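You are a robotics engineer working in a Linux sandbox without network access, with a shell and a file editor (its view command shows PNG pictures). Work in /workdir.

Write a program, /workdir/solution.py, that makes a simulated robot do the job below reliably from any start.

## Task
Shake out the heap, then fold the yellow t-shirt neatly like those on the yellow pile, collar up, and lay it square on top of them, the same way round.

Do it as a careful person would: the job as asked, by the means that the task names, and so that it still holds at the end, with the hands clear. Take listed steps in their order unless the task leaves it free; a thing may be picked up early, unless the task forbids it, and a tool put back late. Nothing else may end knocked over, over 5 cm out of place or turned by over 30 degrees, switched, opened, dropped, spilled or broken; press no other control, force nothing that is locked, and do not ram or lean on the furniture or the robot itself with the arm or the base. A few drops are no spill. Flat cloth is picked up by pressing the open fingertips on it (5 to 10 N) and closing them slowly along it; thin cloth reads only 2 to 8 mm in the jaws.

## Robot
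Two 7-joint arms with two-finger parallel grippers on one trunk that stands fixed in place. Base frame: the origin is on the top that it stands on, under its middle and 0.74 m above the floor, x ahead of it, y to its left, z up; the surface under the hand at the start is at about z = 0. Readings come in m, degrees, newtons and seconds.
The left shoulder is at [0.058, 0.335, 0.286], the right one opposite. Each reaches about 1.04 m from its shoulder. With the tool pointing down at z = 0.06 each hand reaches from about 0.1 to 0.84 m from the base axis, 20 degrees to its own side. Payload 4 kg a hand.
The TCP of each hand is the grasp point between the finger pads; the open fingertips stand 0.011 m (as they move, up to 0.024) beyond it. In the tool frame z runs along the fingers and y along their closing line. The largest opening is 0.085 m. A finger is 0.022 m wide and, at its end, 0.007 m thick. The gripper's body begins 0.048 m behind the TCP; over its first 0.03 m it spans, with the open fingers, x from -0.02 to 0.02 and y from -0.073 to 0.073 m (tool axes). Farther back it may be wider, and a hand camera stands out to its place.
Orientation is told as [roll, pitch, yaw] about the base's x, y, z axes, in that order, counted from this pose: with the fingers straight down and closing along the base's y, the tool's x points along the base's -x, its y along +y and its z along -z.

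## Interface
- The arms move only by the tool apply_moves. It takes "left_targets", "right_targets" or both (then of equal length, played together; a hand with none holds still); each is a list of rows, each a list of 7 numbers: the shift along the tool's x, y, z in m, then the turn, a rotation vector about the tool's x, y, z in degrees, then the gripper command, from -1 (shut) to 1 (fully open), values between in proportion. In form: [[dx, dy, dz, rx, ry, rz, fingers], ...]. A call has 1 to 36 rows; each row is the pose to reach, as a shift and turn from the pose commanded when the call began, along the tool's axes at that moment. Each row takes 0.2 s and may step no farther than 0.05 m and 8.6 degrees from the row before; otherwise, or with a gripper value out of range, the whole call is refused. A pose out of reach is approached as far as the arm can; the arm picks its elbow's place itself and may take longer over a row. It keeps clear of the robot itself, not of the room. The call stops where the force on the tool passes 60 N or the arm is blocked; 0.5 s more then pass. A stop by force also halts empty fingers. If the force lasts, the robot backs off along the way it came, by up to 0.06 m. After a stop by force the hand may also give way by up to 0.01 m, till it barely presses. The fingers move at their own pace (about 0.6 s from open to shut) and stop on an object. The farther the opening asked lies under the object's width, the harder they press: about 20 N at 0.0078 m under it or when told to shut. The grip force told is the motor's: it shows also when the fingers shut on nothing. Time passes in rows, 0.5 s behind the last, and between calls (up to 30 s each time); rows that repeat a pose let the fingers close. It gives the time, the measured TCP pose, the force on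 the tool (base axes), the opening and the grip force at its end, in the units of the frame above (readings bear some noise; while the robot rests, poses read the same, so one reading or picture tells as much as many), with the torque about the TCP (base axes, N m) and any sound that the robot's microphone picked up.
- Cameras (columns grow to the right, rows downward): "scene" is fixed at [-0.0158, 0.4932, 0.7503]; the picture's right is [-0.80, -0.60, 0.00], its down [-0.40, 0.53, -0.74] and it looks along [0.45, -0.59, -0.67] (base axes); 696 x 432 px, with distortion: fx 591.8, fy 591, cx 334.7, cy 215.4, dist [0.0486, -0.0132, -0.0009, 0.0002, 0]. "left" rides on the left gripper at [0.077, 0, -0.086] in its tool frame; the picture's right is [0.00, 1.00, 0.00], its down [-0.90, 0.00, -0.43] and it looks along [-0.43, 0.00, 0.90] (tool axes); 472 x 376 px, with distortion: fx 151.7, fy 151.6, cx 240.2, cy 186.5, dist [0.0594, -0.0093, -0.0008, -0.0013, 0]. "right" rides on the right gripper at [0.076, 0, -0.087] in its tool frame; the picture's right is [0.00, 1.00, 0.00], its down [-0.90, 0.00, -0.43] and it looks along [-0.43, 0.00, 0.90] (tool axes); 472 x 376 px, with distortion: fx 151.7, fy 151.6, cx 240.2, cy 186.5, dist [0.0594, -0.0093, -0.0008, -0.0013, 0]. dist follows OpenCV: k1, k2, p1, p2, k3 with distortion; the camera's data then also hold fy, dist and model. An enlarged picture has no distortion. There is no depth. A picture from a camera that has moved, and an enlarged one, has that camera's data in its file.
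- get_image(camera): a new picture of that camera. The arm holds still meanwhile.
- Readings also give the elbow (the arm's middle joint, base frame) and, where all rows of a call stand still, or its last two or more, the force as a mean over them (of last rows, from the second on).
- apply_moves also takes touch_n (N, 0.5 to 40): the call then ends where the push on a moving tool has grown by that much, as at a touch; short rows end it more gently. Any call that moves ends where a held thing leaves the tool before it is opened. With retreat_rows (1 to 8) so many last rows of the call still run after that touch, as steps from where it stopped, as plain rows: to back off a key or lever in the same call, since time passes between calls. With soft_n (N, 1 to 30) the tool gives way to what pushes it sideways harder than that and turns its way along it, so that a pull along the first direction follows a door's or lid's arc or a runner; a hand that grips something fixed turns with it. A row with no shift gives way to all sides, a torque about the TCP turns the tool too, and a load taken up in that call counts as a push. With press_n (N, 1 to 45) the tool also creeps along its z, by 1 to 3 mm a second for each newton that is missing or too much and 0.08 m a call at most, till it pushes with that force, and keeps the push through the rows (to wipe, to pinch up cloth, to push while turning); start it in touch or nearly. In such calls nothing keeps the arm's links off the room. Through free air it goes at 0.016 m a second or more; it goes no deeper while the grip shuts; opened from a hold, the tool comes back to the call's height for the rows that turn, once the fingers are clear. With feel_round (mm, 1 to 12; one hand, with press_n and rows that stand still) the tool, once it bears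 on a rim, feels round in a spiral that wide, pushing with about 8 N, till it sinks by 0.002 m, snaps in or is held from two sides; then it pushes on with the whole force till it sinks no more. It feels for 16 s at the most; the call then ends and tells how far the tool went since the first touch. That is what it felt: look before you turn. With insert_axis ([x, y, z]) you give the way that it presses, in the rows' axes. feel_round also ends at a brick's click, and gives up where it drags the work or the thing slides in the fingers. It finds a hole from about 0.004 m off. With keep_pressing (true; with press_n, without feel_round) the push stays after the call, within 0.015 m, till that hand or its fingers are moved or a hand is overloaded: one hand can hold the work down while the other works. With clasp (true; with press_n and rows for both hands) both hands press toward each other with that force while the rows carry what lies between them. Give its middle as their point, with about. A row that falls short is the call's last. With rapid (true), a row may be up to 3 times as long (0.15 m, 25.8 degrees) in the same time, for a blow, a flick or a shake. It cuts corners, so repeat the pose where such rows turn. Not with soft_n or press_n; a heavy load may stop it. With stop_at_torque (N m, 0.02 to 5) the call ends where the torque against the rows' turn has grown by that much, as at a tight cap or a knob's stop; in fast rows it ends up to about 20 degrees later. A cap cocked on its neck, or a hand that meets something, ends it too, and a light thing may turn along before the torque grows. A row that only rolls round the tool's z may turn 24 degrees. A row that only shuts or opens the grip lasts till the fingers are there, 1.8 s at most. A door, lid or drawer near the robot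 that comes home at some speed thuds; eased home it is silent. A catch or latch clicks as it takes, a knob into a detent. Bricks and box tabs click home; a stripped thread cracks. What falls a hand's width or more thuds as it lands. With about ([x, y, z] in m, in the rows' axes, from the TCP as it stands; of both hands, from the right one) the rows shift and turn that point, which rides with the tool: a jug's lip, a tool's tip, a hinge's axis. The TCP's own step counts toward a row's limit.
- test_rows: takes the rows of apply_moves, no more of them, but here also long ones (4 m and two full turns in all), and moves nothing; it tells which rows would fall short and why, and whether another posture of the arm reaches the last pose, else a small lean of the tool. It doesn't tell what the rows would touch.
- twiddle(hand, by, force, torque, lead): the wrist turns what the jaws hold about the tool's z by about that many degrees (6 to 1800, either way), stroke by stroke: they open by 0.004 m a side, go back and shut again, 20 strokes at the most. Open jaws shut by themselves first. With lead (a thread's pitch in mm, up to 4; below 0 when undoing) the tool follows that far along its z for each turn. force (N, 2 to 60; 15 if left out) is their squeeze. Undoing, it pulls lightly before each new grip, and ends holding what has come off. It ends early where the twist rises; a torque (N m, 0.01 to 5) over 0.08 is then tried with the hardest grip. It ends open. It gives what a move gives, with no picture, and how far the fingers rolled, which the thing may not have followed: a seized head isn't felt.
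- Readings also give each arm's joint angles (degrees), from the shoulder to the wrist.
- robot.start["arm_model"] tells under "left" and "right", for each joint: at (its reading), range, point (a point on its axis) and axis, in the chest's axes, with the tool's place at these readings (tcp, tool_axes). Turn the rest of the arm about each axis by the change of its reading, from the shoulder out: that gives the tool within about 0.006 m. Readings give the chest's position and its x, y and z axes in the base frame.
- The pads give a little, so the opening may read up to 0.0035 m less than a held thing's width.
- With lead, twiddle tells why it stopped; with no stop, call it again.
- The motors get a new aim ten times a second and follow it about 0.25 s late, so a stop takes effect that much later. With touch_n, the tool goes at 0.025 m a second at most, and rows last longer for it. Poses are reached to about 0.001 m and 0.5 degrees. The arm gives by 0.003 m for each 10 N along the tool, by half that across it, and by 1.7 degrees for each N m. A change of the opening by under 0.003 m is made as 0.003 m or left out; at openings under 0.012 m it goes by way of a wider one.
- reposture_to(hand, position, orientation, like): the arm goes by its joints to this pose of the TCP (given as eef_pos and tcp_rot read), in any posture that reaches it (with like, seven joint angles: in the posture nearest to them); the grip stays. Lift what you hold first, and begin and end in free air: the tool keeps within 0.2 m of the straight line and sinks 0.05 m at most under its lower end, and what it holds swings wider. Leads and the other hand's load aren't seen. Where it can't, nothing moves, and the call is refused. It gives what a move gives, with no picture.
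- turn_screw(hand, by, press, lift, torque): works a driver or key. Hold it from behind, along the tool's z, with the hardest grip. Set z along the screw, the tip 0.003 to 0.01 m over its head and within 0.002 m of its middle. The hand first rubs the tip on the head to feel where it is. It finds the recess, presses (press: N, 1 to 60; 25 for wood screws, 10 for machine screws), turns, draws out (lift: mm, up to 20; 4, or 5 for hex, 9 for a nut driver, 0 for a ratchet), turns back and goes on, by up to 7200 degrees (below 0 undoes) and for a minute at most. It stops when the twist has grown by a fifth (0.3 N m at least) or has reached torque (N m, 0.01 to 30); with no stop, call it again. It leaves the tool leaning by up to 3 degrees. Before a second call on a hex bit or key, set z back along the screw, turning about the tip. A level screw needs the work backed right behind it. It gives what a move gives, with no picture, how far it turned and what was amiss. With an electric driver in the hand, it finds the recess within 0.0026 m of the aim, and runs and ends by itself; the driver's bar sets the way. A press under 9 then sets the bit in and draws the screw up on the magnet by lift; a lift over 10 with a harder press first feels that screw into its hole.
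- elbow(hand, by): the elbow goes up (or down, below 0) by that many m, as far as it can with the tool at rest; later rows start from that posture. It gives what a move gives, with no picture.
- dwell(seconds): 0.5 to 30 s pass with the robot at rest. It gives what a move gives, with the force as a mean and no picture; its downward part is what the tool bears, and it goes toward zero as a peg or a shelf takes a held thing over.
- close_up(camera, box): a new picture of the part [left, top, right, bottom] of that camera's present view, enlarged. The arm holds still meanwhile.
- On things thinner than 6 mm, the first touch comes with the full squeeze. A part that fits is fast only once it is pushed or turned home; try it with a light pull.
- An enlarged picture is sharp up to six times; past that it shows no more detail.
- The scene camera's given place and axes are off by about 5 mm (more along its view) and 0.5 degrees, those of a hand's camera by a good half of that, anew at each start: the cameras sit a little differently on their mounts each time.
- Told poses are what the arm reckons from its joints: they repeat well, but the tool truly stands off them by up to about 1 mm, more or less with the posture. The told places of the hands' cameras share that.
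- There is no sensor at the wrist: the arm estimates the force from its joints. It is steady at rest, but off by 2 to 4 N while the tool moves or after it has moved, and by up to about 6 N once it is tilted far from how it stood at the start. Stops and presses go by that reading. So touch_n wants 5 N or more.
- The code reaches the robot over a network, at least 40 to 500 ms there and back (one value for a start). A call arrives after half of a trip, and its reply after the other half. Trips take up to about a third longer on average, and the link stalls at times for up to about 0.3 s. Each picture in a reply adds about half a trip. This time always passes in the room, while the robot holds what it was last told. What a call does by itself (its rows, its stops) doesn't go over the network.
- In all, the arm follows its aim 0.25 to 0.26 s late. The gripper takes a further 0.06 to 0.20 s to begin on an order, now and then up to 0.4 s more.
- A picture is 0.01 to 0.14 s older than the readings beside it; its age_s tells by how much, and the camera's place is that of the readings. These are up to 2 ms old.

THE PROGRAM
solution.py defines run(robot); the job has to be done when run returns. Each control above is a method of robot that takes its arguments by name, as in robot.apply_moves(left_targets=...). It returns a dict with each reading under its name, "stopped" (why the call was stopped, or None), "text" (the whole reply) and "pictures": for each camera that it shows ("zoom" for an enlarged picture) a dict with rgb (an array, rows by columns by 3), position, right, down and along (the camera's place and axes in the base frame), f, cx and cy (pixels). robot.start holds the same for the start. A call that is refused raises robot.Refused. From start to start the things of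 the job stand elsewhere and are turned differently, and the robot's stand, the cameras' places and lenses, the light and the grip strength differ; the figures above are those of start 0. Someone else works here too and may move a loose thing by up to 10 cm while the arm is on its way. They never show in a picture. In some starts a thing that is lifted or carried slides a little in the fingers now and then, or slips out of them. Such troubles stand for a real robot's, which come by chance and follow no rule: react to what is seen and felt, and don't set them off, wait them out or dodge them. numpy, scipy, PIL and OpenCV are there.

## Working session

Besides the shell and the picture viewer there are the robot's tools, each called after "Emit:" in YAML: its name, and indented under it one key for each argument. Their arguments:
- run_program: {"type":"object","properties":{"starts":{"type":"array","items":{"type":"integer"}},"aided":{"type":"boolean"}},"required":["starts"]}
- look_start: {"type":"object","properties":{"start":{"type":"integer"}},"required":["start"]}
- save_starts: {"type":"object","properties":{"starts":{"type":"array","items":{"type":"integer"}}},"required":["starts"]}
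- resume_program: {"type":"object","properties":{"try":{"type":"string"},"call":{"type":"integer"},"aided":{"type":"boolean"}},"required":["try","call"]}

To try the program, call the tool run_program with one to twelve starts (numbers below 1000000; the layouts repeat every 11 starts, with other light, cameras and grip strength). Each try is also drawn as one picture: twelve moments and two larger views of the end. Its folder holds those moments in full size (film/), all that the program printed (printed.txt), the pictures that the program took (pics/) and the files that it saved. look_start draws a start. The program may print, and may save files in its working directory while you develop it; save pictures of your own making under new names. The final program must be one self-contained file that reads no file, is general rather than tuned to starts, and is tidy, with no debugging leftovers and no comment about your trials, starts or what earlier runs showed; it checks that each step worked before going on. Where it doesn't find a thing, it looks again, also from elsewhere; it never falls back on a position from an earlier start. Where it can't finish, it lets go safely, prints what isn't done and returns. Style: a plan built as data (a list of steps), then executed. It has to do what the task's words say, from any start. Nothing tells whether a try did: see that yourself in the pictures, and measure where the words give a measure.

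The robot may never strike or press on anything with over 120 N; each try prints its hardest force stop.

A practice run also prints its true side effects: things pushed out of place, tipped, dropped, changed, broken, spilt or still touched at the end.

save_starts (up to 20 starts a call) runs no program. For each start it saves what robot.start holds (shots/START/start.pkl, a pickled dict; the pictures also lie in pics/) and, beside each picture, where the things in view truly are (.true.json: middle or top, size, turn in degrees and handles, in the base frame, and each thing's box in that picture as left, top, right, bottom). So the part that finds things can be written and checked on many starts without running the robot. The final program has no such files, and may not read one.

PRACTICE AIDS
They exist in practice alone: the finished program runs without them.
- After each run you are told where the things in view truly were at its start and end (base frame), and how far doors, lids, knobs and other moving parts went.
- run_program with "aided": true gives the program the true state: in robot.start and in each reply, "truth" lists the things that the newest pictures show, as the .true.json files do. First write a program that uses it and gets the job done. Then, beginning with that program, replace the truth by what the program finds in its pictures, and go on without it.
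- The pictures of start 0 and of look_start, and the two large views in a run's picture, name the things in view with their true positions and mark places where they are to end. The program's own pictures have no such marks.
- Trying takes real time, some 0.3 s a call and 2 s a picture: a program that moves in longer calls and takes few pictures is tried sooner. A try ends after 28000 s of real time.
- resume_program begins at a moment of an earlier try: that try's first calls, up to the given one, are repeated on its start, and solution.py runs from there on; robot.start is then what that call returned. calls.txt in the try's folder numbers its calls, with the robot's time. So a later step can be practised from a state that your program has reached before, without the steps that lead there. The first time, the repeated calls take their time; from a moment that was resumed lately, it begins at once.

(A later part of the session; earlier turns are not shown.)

```bash
cd /workdir; cat src/a_base.py src/b_arms.py
```

```text
"""Shake out a heaped t-shirt, fold it and lay it on the pile, collar up.

Lengths are in metres and angles in degrees, in the base frame. A hand's pose is
(x, y, z, yaw, lean x, lean y): where its closed fingertips are, how it is turned about the
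vertical, and how far its fingers point away from straight down, toward x and y.
"""
import contextlib
import itertools
from collections import namedtuple
from functools import partial

import cv2
import numpy as np
from scipy import ndimage
from scipy.interpolate import interp1d
from scipy.linalg import block_diag
from scipy.spatial.transform import Rotation
from scipy.stats import theilslopes

HANDS = ("left", "right")
SIDES = np.array([1.0, -1.0])


class Trouble(Exception):
    """A step did not work."""


# ---------------------------------------------------------------- plane geometry

def vec(*values):
    return np.array(values, float)


def length(v):
    return np.linalg.norm(v, axis=-1)


def unit(v):
    return v / np.maximum(length(v), 1e-9)[..., None]


def dot(a, b):
    return (a * b).sum(-1)


def across(v):
    """The vector turned a quarter turn to the left."""
    return np.stack([-v[..., 1], v[..., 0]], -1)


def bearing(v):
    return np.degrees(np.arctan2(v[..., 1], v[..., 0]))


def toward(angle):
    return np.stack([np.cos(np.radians(angle)), np.sin(np.radians(angle))], -1)


def wrapped(angle, about=0.0):
    return about + (angle - about + 180) % 360 - 180


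def raised(xy, z):
    return np.concatenate([xy, np.broadcast_to(z, xy.shape[:-1])[..., None]], -1)


def excess(value):
    return np.maximum(value, 0.0)


# ---------------------------------------------------------------- the arms

SHOULDERS = vec((0.058, 0.335, 0.286), (0.058, -0.335, 0.286))
UPPER_ARM, FOREARM = 0.421, 0.314
FINGERTIP = 0.024                    # closed fingertips beyond the TCP
WRIST = 0.31 + FINGERTIP             # wrist centre behind the fingertips
WIDE_OPEN = 0.085
JOINT_ENDS = vec(165, 120, 60, 141, 150, 113, 165)   # beyond these an arm is about to wind up
# Balls that enclose a hand: x, y, z in tool axes from the fingertips, and radius.
HAND_BALLS = vec((0, 0.022, -0.014, 0.013), (0, -0.022, -0.014, 0.013),
                 (0, 0.034, -0.05, 0.018), (0, -0.034, -0.05, 0.018),
                 (0, 0.044, -0.09, 0.024), (0, -0.044, -0.09, 0.024),
                 (0.072, 0, -0.125, 0.03), (0.055, 0, -0.21, 0.04), (0, 0, -0.135, 0.044),
                 (0, 0, -0.195, 0.047), (0, 0, -0.265, 0.047), (0, 0, -WRIST, 0.052))
FOREARM_BALLS, UPPER_ARM_BALLS = (0.25, 0.5, 0.75, 1), (0.2, 0.4, 0.6, 0.8)
RADII = np.r_[HAND_BALLS[:, 3], 0.045, 0.045, 0.045, 0.055, 0.05, 0.05, 0.05, 0.05]
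SHY_RADII = RADII + 0.022 * (np.arange(len(RADII)) >= len(HAND_BALLS))   # toward the other arm
LOWER_ARM = slice(0, 16)
UP = vec(0, 0, 1)
# The robot's fixed parts as capsules (end, end, radius): two columns and the post.
TRUNK = [(vec(0.06, 0.33, 0), vec(0.06, 0.33, 0.29), 0.052),
         (vec(0.06, -0.33, 0), vec(0.06, -0.33, 0.29), 0.052),
         (vec(0, 0, 0), vec(0, 0, 0.03), 0.052),
         (vec(0.02, 0, 0.06), vec(-0.1, 0, 0.06), 0.04),
         (vec(0.01, 0, 0.07), vec(-0.19, 0, 0.92), 0.028)]

# How far a pose may stray from its aim at unit cost: place, yaw, lean across the closing
# line and lean along it.
LOOSE = (0.15, 120, 40, 40)
VIEWING = (0.03, 120, 8, 8)
CARRYING = (0.001, 30, 30, 30)
LAYING = (0.001, 15, 15, 15)
PINCHING = (0.001, 8, 7, 1.5)
PLUCKING = (0.001, 70, 20, 1.5)
FIXED = (1e-4, 0.05, 0.05, 0.05)

Aim = namedtuple("Aim", "pose slack")


def aim(xy, z, yaw, slack, lean=(0, 0)):
    return Aim(vec(*xy, z, yaw, *lean), slack)


def tool_axes(pose):
    """The tool's x, y and z axes as the rows of a matrix."""
    lean = np.radians(pose[..., 4:6])
    tilt = length(lean)[..., None]
    sine, versine = np.sinc(tilt / np.pi), np.sinc(tilt / (2 * np.pi)) ** 2 / 2
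    level = toward(pose[..., 3])
    axes = []
    for axis in (-level, across(level)):
        share = dot(lean, axis)[..., None]
        axes.append(np.concatenate([axis - versine * share * lean, sine * share], -1))
    return np.stack(axes + [np.concatenate([lean * sine, -np.cos(tilt)], -1)], -2)


def natural_yaw(hand, xy):
    """The yaw at which the last joint is in the middle of its range."""
    return bearing(xy - SHOULDERS[hand, :2]) + 180


def crossing(left, right):
    """How far the line between the hands is turned from that which keeps each arm on its side."""
    middle = (left + right) / 2
    natural = unit(middle - SHOULDERS[1, :2]) - unit(middle - SHOULDERS[0, :2])
    return wrapped(bearing(left - right) - bearing(natural))


def posture(poses, elbows):
    """Both arms, with the elbows toward given ways: enclosing balls, reach, and the wrist's
    bend, its margin against flipping over and its twist."""
    axes = tool_axes(poses)
    hand = poses[..., None, :3] + HAND_BALLS[:, :3] @ axes
    wrist = hand[..., -1, :]
    reach, out = length(wrist - SHOULDERS), unit(wrist - SHOULDERS)
    span = np.clip(reach, 0.15, UPPER_ARM + FOREARM - 0.005)[..., None]
    along = (span ** 2 + UPPER_ARM ** 2 - FOREARM ** 2) / (2 * span)
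    aside = unit(elbows - out * dot(out, elbows)[..., None])
    elbow = SHOULDERS + out * along + aside * np.sqrt(excess(UPPER_ARM ** 2 - along ** 2))
    links = [wrist + (elbow - wrist) * part for part in FOREARM_BALLS]
    links += [elbow + (SHOULDERS - elbow) * part for part in UPPER_ARM_BALLS]
    forearm = unit(wrist - elbow)
    bend = np.degrees(np.arccos(np.clip(dot(forearm, axes[..., 2, :]), -1, 1)))
    hinge, plain = np.cross(forearm, axes[..., 2, :]), np.cross(aside, out)
    margin = np.degrees(np.arctan2(dot(hinge, plain), dot(forearm, axes[..., 2, :]))
                        + 0.6 * abs(dot(plain, axes[..., 2, :])))
    hinge = hinge * dot(hinge, plain)[..., None] + 0.05 * plain
    twist = np.degrees(np.arctan2(dot(hinge, axes[..., 0, :]), -dot(hinge, axes[..., 1, :])))
    twist = wrapped(twist, poses[..., 3] - bearing(out) - 180)
    return np.concatenate([hand, np.stack(links, -2)], -2), reach, bend, margin, twist


def trunk_distance(points):
    gaps = []
    for start, end, radius in TRUNK:
        part = np.clip(dot(points - start, end - start) / dot(end - start, end - start), 0, 1)
        gaps.append(length(points - start - part[..., None] * (end - start)) - radius)
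    return np.min(gaps, 0)


def strain(poses, room, elbows=UP, caution=0):
    """How far pairs of poses go beyond the arms' limits and clearances; about 1 is harmless."""
    balls, reach, bend, margin, twist = posture(poses, elbows)
    left, right = balls[..., 0, :, :], balls[..., 1, :, :]
    squares = (dot(left, left)[..., None] + dot(right, right)[..., None, :]
               - 2 * left @ right.swapaxes(-1, -2))
    apart = np.sqrt(excess(squares)) - SHY_RADII[:, None] - SHY_RADII
    lower, radii = balls[..., LOWER_ARM, :], RADII[LOWER_ARM]
    gap = 0.018 + 0.01 * caution
    terms = [excess(reach - 0.695 + 0.01 * caution) / 0.005, excess(0.285 - reach) / 0.006,
             excess(bend - 106 + 4 * caution) / 2.5, excess(18 - margin) / 5,
             excess(abs(twist) - 135 + 15 * caution) / 8, twist / 250,
             excess(abs(crossing(poses[..., 0, :2], poses[..., 1, :2])) - 105) / 6,
             excess(gap - apart.min(-1)) / 0.004, excess(gap - apart.min(-2)) / 0.004,
             excess(gap - trunk_distance(lower) + radii) / 0.005,
             excess(0.008 - lower[..., 2:, 2] + radii[2:]) / 0.004]
    if room:
        terms.append(room.crowding(lower, radii))
    return np.concatenate([term.reshape(poses.shape[:-2] + (-1,)) for term in terms], -1)


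def fit_path(aims, straining, stiffness=1.0):
    """Poses as near to the aims (a list of pairs) as the strain allows, and what they cost."""
    wanted = np.array([[one.pose for one in pair] for pair in aims])
    slack = np.array([[one.slack for one in pair] for pair in aims], float)
    scale = np.tile(vec(0.04, 0.04, 0.04, 18, 14, 14), 2)
    count = len(aims)

    def misfit(shift):
        poses = wanted + (shift * scale).reshape(shift.shape[:-1] + (2, 6))
        level, level_aim = toward(poses[..., 3]), toward(wanted[..., 3])
        off = [(poses[..., k] - wanted[..., k]) / slack[..., k // 3] for k in range(4)]
        off.append((dot(poses[..., 4:], level) - dot(wanted[..., 4:], level_aim)) / slack[..., 2])
        off.append((dot(poses[..., 4:], across(level)) - dot(wanted[..., 4:], across(level_aim)))
                   / slack[..., 3])
        return np.concatenate(off + [straining(poses)], -1)

    steps = np.kron(np.diff(np.eye(count), axis=0), np.eye(12)) * stiffness
    smooth = steps.T @ steps

    def cost(shift):
        return (misfit(shift) ** 2).sum() + shift.ravel() @ smooth @ shift.ravel()

    shift = np.zeros((count, 12))
    best, damping = cost(shift), 0.3
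    for _ in range(40):
        now = misfit(shift)
        slope = (misfit(shift + 1e-3 * np.eye(12)[:, None]) - now).transpose(1, 0, 2) / 1e-3
        matrix = smooth + block_diag(*(slope @ slope.transpose(0, 2, 1)))
        gradient = (slope @ now[..., None]).ravel() + smooth @ shift.ravel()
        while damping < 1e4:
            change = np.linalg.solve(matrix + damping * np.eye(len(matrix)), -gradient)
            trial = shift + change.reshape(count, 12)
            gain = best - cost(trial)
            if gain > 0:
                shift, best, damping = trial, best - gain, damping / 3
                break
            damping = damping * 5 + 0.05
        if gain < 0.003 * best + 0.01:
            break
    return wanted + (shift * scale).reshape(count, 2, 6), best


def finer(path, parts):
    ticks = np.arange(len(path))
    return interp1d(ticks, path, axis=0)(np.linspace(0, ticks[-1], parts * ticks[-1] + 1))


class Joints:
    """Foresees where the elbows go: the arms follow the hands with the least joint motion."""

    def __init__(self, start):
        self.at, self.points, self.axes, self.tcp, self.tool = (
            np.array([start["arm_model"][name][key] for name in HANDS])
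            for key in ("at", "point", "axis", "tcp", "tool_axes"))
        self.chest = vec(*start["chest position"])

    def forward(self, angles):
        """The joints' points and axes, the TCP and the tool's axes, of both arms."""
        turns = (self.axes * (angles - self.at)[..., None]).reshape(-1, 3)
        turns = Rotation.from_rotvec(-turns, degrees=True).as_matrix().reshape(2, 7, 3, 3)
        turn, shift, points, axes = np.eye(3), self.chest, [], []
        for k in range(7):
            points.append(self.points[:, k, None] @ turn + shift)
            axes.append(self.axes[:, k, None] @ turn)
            turn = turns[:, k] @ turn
            shift = points[-1] - self.points[:, k, None] @ turn
        return np.hstack(points), np.hstack(axes), self.tcp[:, None] @ turn + shift, self.tool @ turn

    def along(self, angles, path):
        """The ways from shoulder to elbow and the joint angles at each pose of a path."""
        elbows, track = [], []
        for before, pose in zip(np.concatenate([path[:1], path]), path):
            for part in (0.25, 0.5, 0.75, 1):
                points, axes, tcp, tool = self.forward(angles)
                goal = before + (pose - before) * part
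                wanted = tool_axes(goal)
                error = np.c_[goal[:, :3] - FINGERTIP * wanted[:, 2] - tcp[:, 0],
                              np.cross(tool, wanted).sum(1) / 2]
                slopes = np.concatenate([np.cross(axes, tcp - points), axes], -1)
                push = np.linalg.solve(slopes.swapaxes(1, 2) @ slopes + 2e-4 * np.eye(6), error[..., None])
                angles = angles + np.degrees(slopes @ push)[..., 0]
                angles[:, 3] = np.maximum(angles[:, 3], 20)
            elbows.append(self.forward(angles)[0][:, 3] - SHOULDERS)
            track.append(angles)
        return np.array(elbows), np.array(track)


class Arms:
    """Moves the two hands along paths that keep clear of the robot and the room."""

    def __init__(self, robot):
        self.robot = robot
        self.reading = robot.start
        self.joints = Joints(robot.start)
        self.room = None
        self.opening = vec(*(self.width(hand) for hand in (0, 1)))

    def width(self, hand):
        return self.reading[HANDS[hand] + "_gripper_width"]

    def force(self, hand):
        return vec(*self.reading[HANDS[hand] + "_wrist_force"])

    def angles(self):
        return np.array([self.reading[name + "_joint angles"] for name in HANDS], float)

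    def poses(self):
        poses = np.zeros((2, 6))
        for hand, name in enumerate(HANDS):
            turn = Rotation.from_euler("xyz", self.reading[name + "_tcp_rot"], degrees=True)
            axes = (turn.as_matrix() * vec(-1, 1, -1)).T
            pose = poses[hand]
            pose[:3] = vec(*self.reading[name + "_eef_pos"]) + FINGERTIP * axes[2]
            pose[4:] = unit(axes[2, :2]) * np.degrees(np.arccos(np.clip(-axes[2, 2], -1, 1)))
            yaw = bearing(tool_axes(pose)[:2] @ axes[0] * vec(1, -1))
            twist = self.angles()[hand, 6] * (2 * hand - 1)
            pose[3] = wrapped(yaw, natural_yaw(hand, (pose[:3] - WRIST * axes[2])[:2]) + twist)
        return poses

    def play(self, poses, openings=None, hands=(0, 1), **options):
        """Runs through pairs of poses, one row each. Tells whether they were in reach."""
        poses = np.array(poses)
        openings = np.broadcast_to(self.opening if openings is None else openings, (len(poses), 2))
        while len(poses):
            now = self.poses()
            turned = abs(poses[:, :, 3:] - now[:, 3:]).sum(-1).max(-1)
            count = max(1, min(36, np.argmax(np.append(turned, 999) > 170)))
            rows = {}
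            for hand in hands:
                start, axes = tool_axes(now[hand]), tool_axes(poses[:count, hand])
                shift = poses[:count, hand, :3] - now[hand, :3] - FINGERTIP * (axes[:, 2] - start[2])
                turn = Rotation.from_matrix(start @ axes.transpose(0, 2, 1)).as_rotvec(degrees=True)
                fingers = np.clip(2 * openings[:count, hand] / WIDE_OPEN - 1, -1, 1)
                rows[HANDS[hand] + "_targets"] = np.c_[shift @ start.T, turn, fingers].tolist()
            self.reading = self.robot.apply_moves(**rows, **options)
            self.opening = openings[count - 1].copy()
            if "out of reach" in self.reading["text"] or "arm near" in str(self.reading["stopped"]):
                return False
            if self.reading["stopped"]:
                raise Trouble(str(self.reading["stopped"]))
            poses, openings = poses[count:], openings[count:]
        return True

    def follow(self, path, speed=1.0, opening=None, rest=0):
        """Goes through the poses of a path in even rows. Tells whether the hands arrived."""
        now = self.poses()
        now[:, 3] = wrapped(now[:, 3], path[0, :, 3])
        path = np.concatenate([[now], path[1:]])
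        steps = np.diff(path, axis=0)
        rows = np.maximum(length(steps[..., :3]) / (0.044 * speed), length(steps[..., 3:]) / 7.2)
        clock = np.r_[0, np.cumsum(rows.max(-1) + 1e-6)]
        ticks = np.linspace(0, clock[-1], int(np.ceil(clock[-1])) + 1)[1:]
        self.play(interp1d(clock, path, axis=0)(np.r_[ticks, [clock[-1]] * rest]), opening)
        off = self.poses() - path[-1]
        return length(off[:, :3]).max() < 0.01 and length(off[:, 4:]).max() < 6

    def plan(self, route, caution):
        """A path along a route of {hand: aim}; a hand without an aim only keeps out of the way.

        Also gives the stage that each pose leads to; None for both if there is no clear way.
        """
        last = [Aim(pose, FIXED) for pose in self.poses()]
        aims, stages = [last], [0]
        for number, stage in enumerate(route):
            goal = [stage.get(hand, Aim(last[hand].pose, LOOSE)) for hand in (0, 1)]
            steps = np.array([b.pose - a.pose for a, b in zip(last, goal)])
            count = int(max(length(steps[:, :3]).max() / 0.07, length(steps[:, 3:]).max() / 25)
                        * (1 + caution / 2)) + 1
            for k in range(1, count):
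                aims.append([Aim(a.pose + step * k / count, np.maximum(a.slack, b.slack))
                             for a, b, step in zip(last, goal, steps)])
            aims.append(goal)
            stages += [number] * count
            last = goal
        path, _ = fit_path(aims, partial(strain, room=self.room, caution=caution))
        strains = strain(finer(path, 3), self.room).max(-1)
        return (path, stages) if strains.max() < max(4, strains[0] + 1) else (None, None)

    def clear_run(self, path):
        """How many steps of a path the arms can take before a sinking elbow strains them."""
        elbows, angles = self.joints.along(self.angles(), path)
        strains = np.maximum(strain(path, self.room, elbows).max(-1),
                             2.5 + (abs(angles) - JOINT_ENDS).max((1, 2)) / 3)
        harmless = strains < np.maximum(strain(path, self.room).max(-1) + 1, 2.5)
        return np.argmin(np.append(harmless[1:], False))

    def go(self, route, **options):
        """Follows a route, raising the elbows where needed; plans anew where an arm falls short."""
        for caution in range(3):
            path, stages = self.plan(route, caution)
            if path is None:
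                continue
            done = 0
            while done < len(path) - 1:
                steps = self.clear_run(path[done:])
                if steps < 2 and done + steps < len(path) - 1 and self.raise_elbows():
                    steps = self.clear_run(path[done:])
                if not self.follow(path[done:done + max(steps, 1) + 1], **options):
                    break
                done += max(steps, 1)
            else:
                return
            reached = length(path[..., :3] - self.poses()[:, :3]).sum(-1).argmin()
            route = route[stages[min(reached + 1, len(path) - 1)]:]
            self.raise_elbows()
        raise Trouble("the arms found no way")

    def raise_elbows(self):
        """Tells whether an elbow was low enough to be raised."""
        highest = posture(self.poses(), UP)[0][:, LOWER_ARM.stop - 1, 2]
        gains = highest - [self.reading[name + "_elbow"][2] for name in HANDS]
        for hand in np.flatnonzero(gains > 0.006):
            self.reading = self.robot.elbow(hand=HANDS[hand], by=float(gains[hand]))
        return gains.max() > 0.006

    def untwist(self):
        """Brings arms whose joints have wound up back to their plain posture, high in free air."""
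        for hand, name in enumerate(HANDS):
            angles, pose = self.angles()[hand], self.poses()[hand]
            if abs(angles[[2, 4]]).max() > 55 or angles[5] < 0:
                wrist = pose[:3] - WRIST * tool_axes(pose)[2]
                heading = natural_yaw(hand, wrist[:2]) - 180
                sense, twist = 2 * hand - 1, wrapped(pose[3] - heading - 180)
                like = vec(heading * sense, 0, 0, angles[3], 0, 90, twist * sense)
                with contextlib.suppress(self.robot.Refused):
                    self.reading = self.robot.reposture_to(
                        hand=name, position=self.reading[name + "_eef_pos"],
                        orientation=self.reading[name + "_tcp_rot"], like=like.tolist())

    def picture(self, hand):
        return self.robot.get_image(camera=HANDS[hand])["pictures"][HANDS[hand]]
```

```bash
cd /workdir; cat src/c_see.py src/d_room.py src/e_cloth.py
```

```text
# ---------------------------------------------------------------- pictures

def disc(radius):
    return cv2.getStructuringElement(cv2.MORPH_ELLIPSE, (2 * radius + 1,) * 2)


def morph(mask, operation, radius):
    return cv2.morphologyEx(mask.astype(np.uint8), operation, disc(radius)).astype(bool)


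def blur(image, sigma):
    return cv2.GaussianBlur(image.astype(np.float32), (0, 0), sigma)


def pieces(mask, least):
    """The connected parts of a mask that have so many cells, the largest first."""
    labels, _ = ndimage.label(mask)
    sizes = np.bincount(labels.ravel())[1:]
    return [labels == k + 1 for k in np.argsort(-sizes) if sizes[k] >= least]


def project(picture, points):
    """Columns and rows of points in a hand's picture, and which of them it shows."""
    offset = points - picture["position"]
    depth = offset @ picture["along"]
    x, y = (np.clip(offset @ picture[axis] / np.maximum(depth, 1e-3), -2, 2)
            for axis in ("right", "down"))
    past_fingers = (y < 0.12) | (abs(x) > 0.42 + 1.6 * y) | (abs(x) < 0.3) & (y < 0.55)
    shown = (depth > 0.01) & past_fingers
    if "dist" in picture:
        k1, k2, p1, p2, _ = picture["dist"]
        r2 = np.minimum(x * x + y * y, 4.5)
        gain = 1 + k1 * r2 + k2 * r2 * r2
        x, y = (x * gain + 2 * p1 * x * y + p2 * (r2 + 2 * x * x),
                y * gain + 2 * p2 * x * y + p1 * (r2 + 2 * y * y))
    column = picture["f"] * x + picture["cx"]
    row = picture.get("fy", picture["f"]) * y + picture["cy"]
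    height, width = picture["rgb"].shape[:2]
    shown &= (column > 1) & (column < width - 2) & (row > 1) & (row < height - 2)
    return column.astype(np.float32), row.astype(np.float32), shown


def brightness(picture):
    return np.log(picture["rgb"].astype(np.float32) + 25).mean(-1)


def is_yellow(rgb):
    hue, saturation, value = cv2.split(cv2.cvtColor(rgb, cv2.COLOR_RGB2HSV))
    return (hue >= 15) & (hue <= 32) & (saturation > 120) & (value > 35)


class Place(namedtuple("Place", "centre angle")):
    """A frame on the table. For a shirt, its first axis points from the hem to the collar."""

    def at(self, ahead, left=0.0):
        axis = toward(self.angle)
        return (self.centre + axis * np.asarray(ahead)[..., None]
                + across(axis) * np.asarray(left)[..., None])

    def local(self, xy):
        axis = toward(self.angle)
        return np.stack([dot(xy - self.centre, axis), dot(xy - self.centre, across(axis))], -1)


class Grid:
    """Square cells on the table, about the centre of a place."""

    def __init__(self, place, half, cell):
        self.place, self.half, self.cell = place, half, cell
        self.ticks = np.arange(-half, half + cell / 2, cell)
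        self.xy = place.at(*np.meshgrid(self.ticks, self.ticks, indexing="ij"))

    def index(self, xy):
        return (self.place.local(xy) + self.half) / self.cell

    def sample(self, field, xy):
        index = np.moveaxis(self.index(xy), -1, 0)
        return ndimage.map_coordinates(field, index, output=float, order=1, mode="nearest")

    def view(self, picture, z=0.0, image=None):
        """A picture as it falls on the cells at a height, and which cells it shows."""
        column, row, shown = project(picture, raised(self.xy, z))
        image = picture["rgb"] if image is None else image
        return cv2.remap(image, column, row, cv2.INTER_LINEAR), shown

    def clearance(self, mask):
        """The distance of each cell from the mask, below zero inside it."""
        if not mask.any():
            return np.full(mask.shape, 2 * self.half)
        return self.cell * (ndimage.distance_transform_edt(~mask)
                            - ndimage.distance_transform_edt(mask))


# ---------------------------------------------------------------- the room

MAP = Grid(Place(vec(0.2, 0), 0.0), 0.8, 0.005)
CLUTTER_TOP = 0.045


def yellow_things(pictures):
    """Masks of the yellow things on the map, as most pictures see them."""
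    views = [MAP.view(picture, 0.025) for picture in pictures]
    votes = sum(is_yellow(rgb) & shown for rgb, shown in views)
    count = sum(shown.astype(int) for _, shown in views)
    return pieces(morph(votes > 0.4 * np.maximum(count, 1), cv2.MORPH_OPEN, 2), 300)


def plain_surfaces(pictures):
    """Masks of the bare table and of each wall, from pairs of pictures taken at once.

    Both are free of edges, but only on the table does the faint shading of a pair agree.
    """
    edges, shades, seen = [], [], []
    for picture in pictures:
        light = blur(np.log(picture["rgb"] + 25.0), 1.1)
        edge = np.sqrt((cv2.Sobel(light, -1, 1, 0) ** 2 + cv2.Sobel(light, -1, 0, 1) ** 2).mean(-1))
        layers, shown = MAP.view(picture, 0.0, np.dstack([edge / 8, light.mean(-1)]))
        edges.append(layers[..., 0])
        shades.append(layers[..., 1])
        seen.append(shown & (length(MAP.xy - picture["position"][:2]) < 0.75))
    usual_edge = np.ma.median(np.ma.array(edges, mask=~np.array(seen)), axis=0).filled(1)
    plain = morph(usual_edge < 0.014, cv2.MORPH_OPEN, 3)
    inner = morph(plain, cv2.MORPH_ERODE, 3)
    shading = []
    for edge, shade, shown in zip(edges, shades, seen):
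        weight = inner & shown & (edge < 0.03)
        fine, coarse = (blur(shade * weight, s) / (blur(weight, s) + 1e-6) for s in (1.5, 5))
        shading.append(np.clip(fine - coarse, -0.01, 0.01) * weight)
    first, second = np.array(shading[0::2]), np.array(shading[1::2])
    shared = (first != 0) & (second != 0)
    table, walls = np.zeros_like(plain), []
    for piece in pieces(plain, 100):
        a, b = first[shared & piece], second[shared & piece]
        if a @ b > 0.45 * np.sqrt((a @ a) * (b @ b)):
            table |= piece
        elif piece.sum() > 3000 and len(a) > 1000:
            walls.append(piece)
    return table, walls


def wall_distance(wall):
    """How far each cell of the map lies in front of the straight foot of a wall."""
    normals = toward(np.arange(0, 360, 1.0))
    feet = np.quantile(MAP.xy[wall][::7] @ normals.T, 0.01, axis=0)
    return feet.max() - 0.037 - MAP.xy @ normals[feet.argmax()]


def surface_points(pictures):
    """Points in space on which several pictures, taken near one another, agree."""
    main = pictures[0]
    details = [blur(light, 1.2) - blur(light, 3.2) for light in map(brightness, pictures)]
    energy = blur(details[0] ** 2, 3)
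    height, width = energy.shape
    pixels = np.stack(np.meshgrid(np.arange(width), np.arange(height)), -1).astype(np.float32)
    lens = vec((main["f"], 0, main["cx"]), (0, main["fy"], main["cy"]), (0, 0, 1))
    flat = cv2.undistortPoints(pixels.reshape(-1, 1, 2), lens, vec(*main["dist"]))
    rays = main["along"] + flat.reshape(height, width, 2) @ vec(main["right"], main["down"])
    usable = project(main, main["position"] + rays)[2] & (energy > 0.02 ** 2) & (rays[..., 2] < -0.2)
    rays /= np.maximum(-rays[..., 2:], 0.2)
    best, found = np.zeros((height, width)), np.zeros((height, width, 3))
    for z in np.arange(-0.03, 0.33, 0.012):
        points, match = main["position"] + rays * (main["position"][2] - z), usable
        for picture, detail in zip(pictures[1:], details[1:]):
            column, row, shown = project(picture, points)
            other = cv2.remap(detail, column, row, cv2.INTER_LINEAR)
            likeness = blur(details[0] * other, 3) / np.sqrt(energy * blur(other ** 2, 3) + 1e-9)
            match = np.minimum(match, likeness * shown)
        better = match > best
        best[better], found[better] = match[better], points[better]
    return found[best > 0.85]


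class Room:
    """Where the table is bare, and where low things, tall things and walls stand."""

    def __init__(self, pictures, points, yellow):
        table, walls = plain_surfaces(pictures)
        cloth = morph(yellow, cv2.MORPH_DILATE, 7)
        tops = np.zeros(table.shape)
        cells = np.clip(MAP.index(points[:, :2]).round().astype(int), 0, len(tops) - 1)
        np.maximum.at(tops, tuple(cells.T), points[:, 2])
        tops[cloth | (trunk_distance(raised(MAP.xy, 0.1)) < 0.04)] = 0
        tall = np.zeros_like(table)
        for piece in pieces(morph(tops > 0.08, cv2.MORPH_CLOSE, 2), 80):
            tall |= piece
        self.top = tops[tall].max(initial=0) + 0.02
        self.from_tall = MAP.clearance(tall)
        self.from_walls = np.min([wall_distance(wall) for wall in walls] + [np.ones(tops.shape)], 0)
        self.table = (morph(table | cloth, cv2.MORPH_CLOSE, 5) & (self.from_tall > 0.04)
                      & (self.from_walls > 0) & (trunk_distance(raised(MAP.xy, 0.03)) > 0.01))
        self.from_clutter = MAP.clearance(~self.table)

    def set_pile(self, pile):
        covered = (abs(pile.local(MAP.xy)) < PILE_SIZE / 2 + 0.012).all(-1)
        self.from_clutter = MAP.clearance(~self.table | covered)

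    def crowding(self, centres, radii):
        """How much too near balls are to each kind of thing; about 1 is harmless."""
        xy, z = centres[..., :2], centres[..., 2]
        gaps = (np.maximum(MAP.sample(self.from_clutter, xy) + 0.012, z - CLUTTER_TOP),
                np.maximum(MAP.sample(self.from_tall, xy), z - self.top) - 0.035,
                MAP.sample(self.from_walls, xy) - 0.03)
        return np.concatenate([excess(radii - gap) / 0.007 for gap in gaps], -1)


# ---------------------------------------------------------------- the shirts

PILE_SIZE = vec(0.2, 0.18)           # a folded shirt: collar to fold, side to side
PILE_TOP = 0.04
NECKLINE = 0.025                     # least contrast of a front neckline
HALF_LENGTH, HALF_WIDTH = 0.195, 0.146
STRIP_GRIP = 0.067                   # the two grips on the folded strip, from its middle
ARMHOLE = vec(0.095, 0.135)          # middle of the armhole seam, from the middle of the shirt


class Outline:
    """A yellow thing in a picture, seen from above."""

    def __init__(self, picture, grid, mask, shown):
        self.picture, self.grid, self.mask = picture, grid, mask
        self.points = grid.xy[mask]
        self.centre = self.points.mean(0)
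        self.area = len(self.points) * grid.cell ** 2
        rim = morph(mask, cv2.MORPH_DILATE, 2)
        self.whole = shown[rim].all() and not (rim[[0, -1]].any() or rim[:, [0, -1]].any())
        self.edge = grid.xy[mask & ~ndimage.binary_erosion(mask)]

    def covers(self, xy):
        return self.grid.sample(self.mask.view(np.uint8), xy)

    def farthest(self, score):
        """The point of the edge that scores most."""
        return self.edge[np.argmax(score)]

    def inside(self, tip):
        """The spot at which to pinch a tip."""
        return self.points[length(self.points - tip) < 0.03].mean(0)

    def corners(self):
        """The sharp tips of the outline."""
        kernel = disc(15).astype(np.float32)
        share = cv2.filter2D(self.mask.astype(np.float32), -1, kernel / kernel.sum())
        share = self.grid.sample(share, self.edge)
        found = []
        for k in np.argsort(share):
            if share[k] < 0.42 and all(length(self.edge[k] - tip) > 0.04 for tip in found):
                found.append(self.edge[k])
        return found

    def rectangle(self):
        """The place and size of the smallest rectangle around it."""
        centre, size, angle = cv2.minAreaRect(self.edge.astype(np.float32))
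        return Place(vec(*centre), angle), vec(*size) + self.grid.cell


def find_outline(picture, centre, z, half, pile=None):
    """The outline of the yellow thing about a point, leaving out the pile; None if there is none."""
    grid = Grid(Place(centre, 0.0), half, 0.002)
    rgb, shown = grid.view(picture, z)
    yellow = is_yellow(rgb) & shown
    if pile:
        eye = picture["position"]
        for level in (0.0, PILE_TOP):
            xy = eye[:2] + (grid.xy - eye[:2]) * (eye[2] - level) / (eye[2] - z)
            yellow &= (abs(pile.local(xy)) > PILE_SIZE / 2 + 0.008).any(-1)
    found = pieces(morph(yellow, cv2.MORPH_OPEN, 2), 1500)
    if not found:
        return None
    nearness = np.exp(-(length(grid.xy - centre) / 0.15) ** 2)
    mask = max(found, key=lambda piece: nearness[piece].sum())
    return Outline(picture, grid, ndimage.binary_fill_holes(mask), shown)


def neckline_contrast(picture, collar, z):
    """How dark a line runs where a front neckline would, below a place at the collar's tips."""
    sweep, size = np.meshgrid(np.linspace(-65, 65, 41), np.linspace(0.04, 0.095, 45))
    light, best = blur(brightness(picture), 0.8), 0.0
    for ahead, left, wide in itertools.product((-0.01, 0, 0.01), np.linspace(-0.012, 0.012, 7),
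                                               (0.72, 0.8, 0.9)):
        curve = toward(sweep) * size[..., None]
        xy = collar.at(ahead - curve[..., 0], left + wide * curve[..., 1])
        column, row, _ = project(picture, raised(xy, z))
        rings = cv2.remap(light, column, row, cv2.INTER_LINEAR)
        rings = ndimage.gaussian_filter1d(rings, 4, axis=0) - rings
        best = max(best, np.median(rings, 1)[5:-5].max())
    return best


def as_pile(outline):
    """The place of a neat pile with its collar ahead, or None if the outline is no such thing."""
    place, size = outline.rectangle()
    if not outline.whole or abs(size - PILE_SIZE.mean()).max() > 0.04 or outline.area < 0.84 * size.prod():
        return None
    ways = [Place(place.centre, wrapped(place.angle + 90 * k)) for k in range(4)]
    contrast = [neckline_contrast(outline.picture, Place(way.at(size[k % 2] / 2), way.angle), PILE_TOP)
                for k, way in enumerate(ways)]
    return ways[np.argmax(contrast)] if max(contrast) > NECKLINE else None


def patch(place, ahead, left):
    """Points that fill a rectangle, given by its ranges in a place's frame."""
    return place.at(*np.meshgrid(np.linspace(*ahead, 15), np.linspace(*left, 15)))


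def find_hem(outline):
    """The place of a shirt whose hem end lies open in the outline, or None."""
    best, found = 0.16, None
    for a, b in itertools.permutations(outline.corners(), 2):
        half = length(a - b) / 2
        if not 0.12 < half < 0.16:
            continue
        hem = Place((a + b) / 2, bearing(a - b) - 90)
        wrong = (2 * (1 - outline.covers(patch(hem, (0.015, 0.15), (0.012 - half, half - 0.012))).mean())
                 + outline.covers(patch(hem, (-0.045, -0.018), (-half, half))).mean()
                 + sum(outline.covers(patch(hem, (0, 0.12), (side * 0.165, side * 0.19))).mean()
                       for side in (1, -1)) / 2
                 + abs(half - HALF_WIDTH) * 3)
        if wrong < best:
            best, found = wrong, Place(hem.at(HALF_LENGTH), hem.angle)
    return found and centred(outline, found, np.linspace(-0.17, -0.06, 9))


def extent(outline, place, axis, stations):
    """Where the cloth begins and ends along an axis of a place, at stations on the other axis."""
    points = place.local(outline.points)
    rows = [points[abs(points[:, 1 - axis] - station) < 0.004, axis] for station in stations]
    return np.array([(row.min(), row.max()) if len(row) else (0, 0) for row in rows])


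def centred(outline, place, stations):
    """A shirt's place, set true by its sides at stations along it, and by its hem."""
    slope, offset = theilslopes(extent(outline, place, 1, stations).mean(1), stations)[:2]
    place = Place(place.at(0, offset), place.angle + np.degrees(np.arctan(slope)))
    hem = np.median(extent(outline, place, 0, np.linspace(-0.07, 0.07, 7))[:, 0])
    return Place(place.at(hem + HALF_LENGTH), place.angle)


def strip_ends(outline, place):
    """Where a folded strip begins and ends, under each of the two hands that take it."""
    return np.median([extent(outline, place, 0, SIDES * (STRIP_GRIP + off))
                      for off in (-0.006, 0, 0.006)], 0).T


def lies_flat(outline, place):
    """Whether the whole shirt lies open at a place, with both sleeves showing."""
    points = place.local(outline.points)
    body = outline.covers(patch(place, (-0.18, 0.135), (-0.125, 0.125))).mean()
    sleeves = min(((points[:, 1] * side > HALF_WIDTH + 0.004) & (points[:, 0] > 0.03)).sum()
                  for side in SIDES)
    return (body > 0.985 and abs(points[:, 0].max() - HALF_LENGTH) < 0.02
            and sleeves * outline.grid.cell ** 2 > 0.0006)


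def face_of(outline, place):
    """0 for a shirt that lies flat and face down, 1 for one face up, None if it is not flat."""
    if not lies_flat(outline, place):
        return None
    points = place.local(outline.points)
    collar = Place(place.at(points[abs(points[:, 1]) < 0.07, 0].max()), place.angle)
    return int(neckline_contrast(outline.picture, collar, 0.004) > NECKLINE)


def hem_corners(outline, place):
    """The spots at which to pinch the ends of the hem."""
    stations = SIDES * (HALF_WIDTH - 0.022)
    return place.at(extent(outline, place, 0, stations)[:, 0] + 0.017, stations + SIDES * 0.006)


def cuff_of(outline, place, side):
    """The middle of a sleeve's end."""
    points = place.local(outline.points)
    sleeve = outline.points[(points[:, 1] * side > HALF_WIDTH + 0.004) & (points[:, 0] > -0.02)]
    way = unit(sleeve.mean(0) - place.at(ARMHOLE[0], side * (ARMHOLE[1] - 0.04)))
    reach = sleeve @ way
    end = sleeve[reach > reach.max() - 0.025]
    middle = end.mean(0)
    return middle + way * ((end - middle)[abs((end - middle) @ across(way)) < 0.012] @ way).max(initial=0)


def next_tips(outline, left_at):
    """Two tips by which to lift a shirt that was last laid down by one or two of its tips."""
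    farthest = outline.farthest
    if len(left_at) == 1:
        far = farthest(length(outline.edge - left_at[0]))
        return far, farthest(length(outline.edge - far))
    line = Place(left_at.mean(0), bearing(left_at[0] - left_at[1]))
    along, depth = line.local(outline.edge).T
    depth = depth * np.sign(line.local(outline.centre)[1])
    corners = [farthest(depth + side * 0.55 * along) for side in (1, -1)]
    depths = abs(line.local(vec(*corners))[:, 1])
    if length(corners[0] - corners[1]) > 0.17 and depths.min() > 0.24:
        return corners
    far = farthest(depth)
    return far, farthest(length(outline.edge - far) - 2 * excess(depth - 0.05))
```

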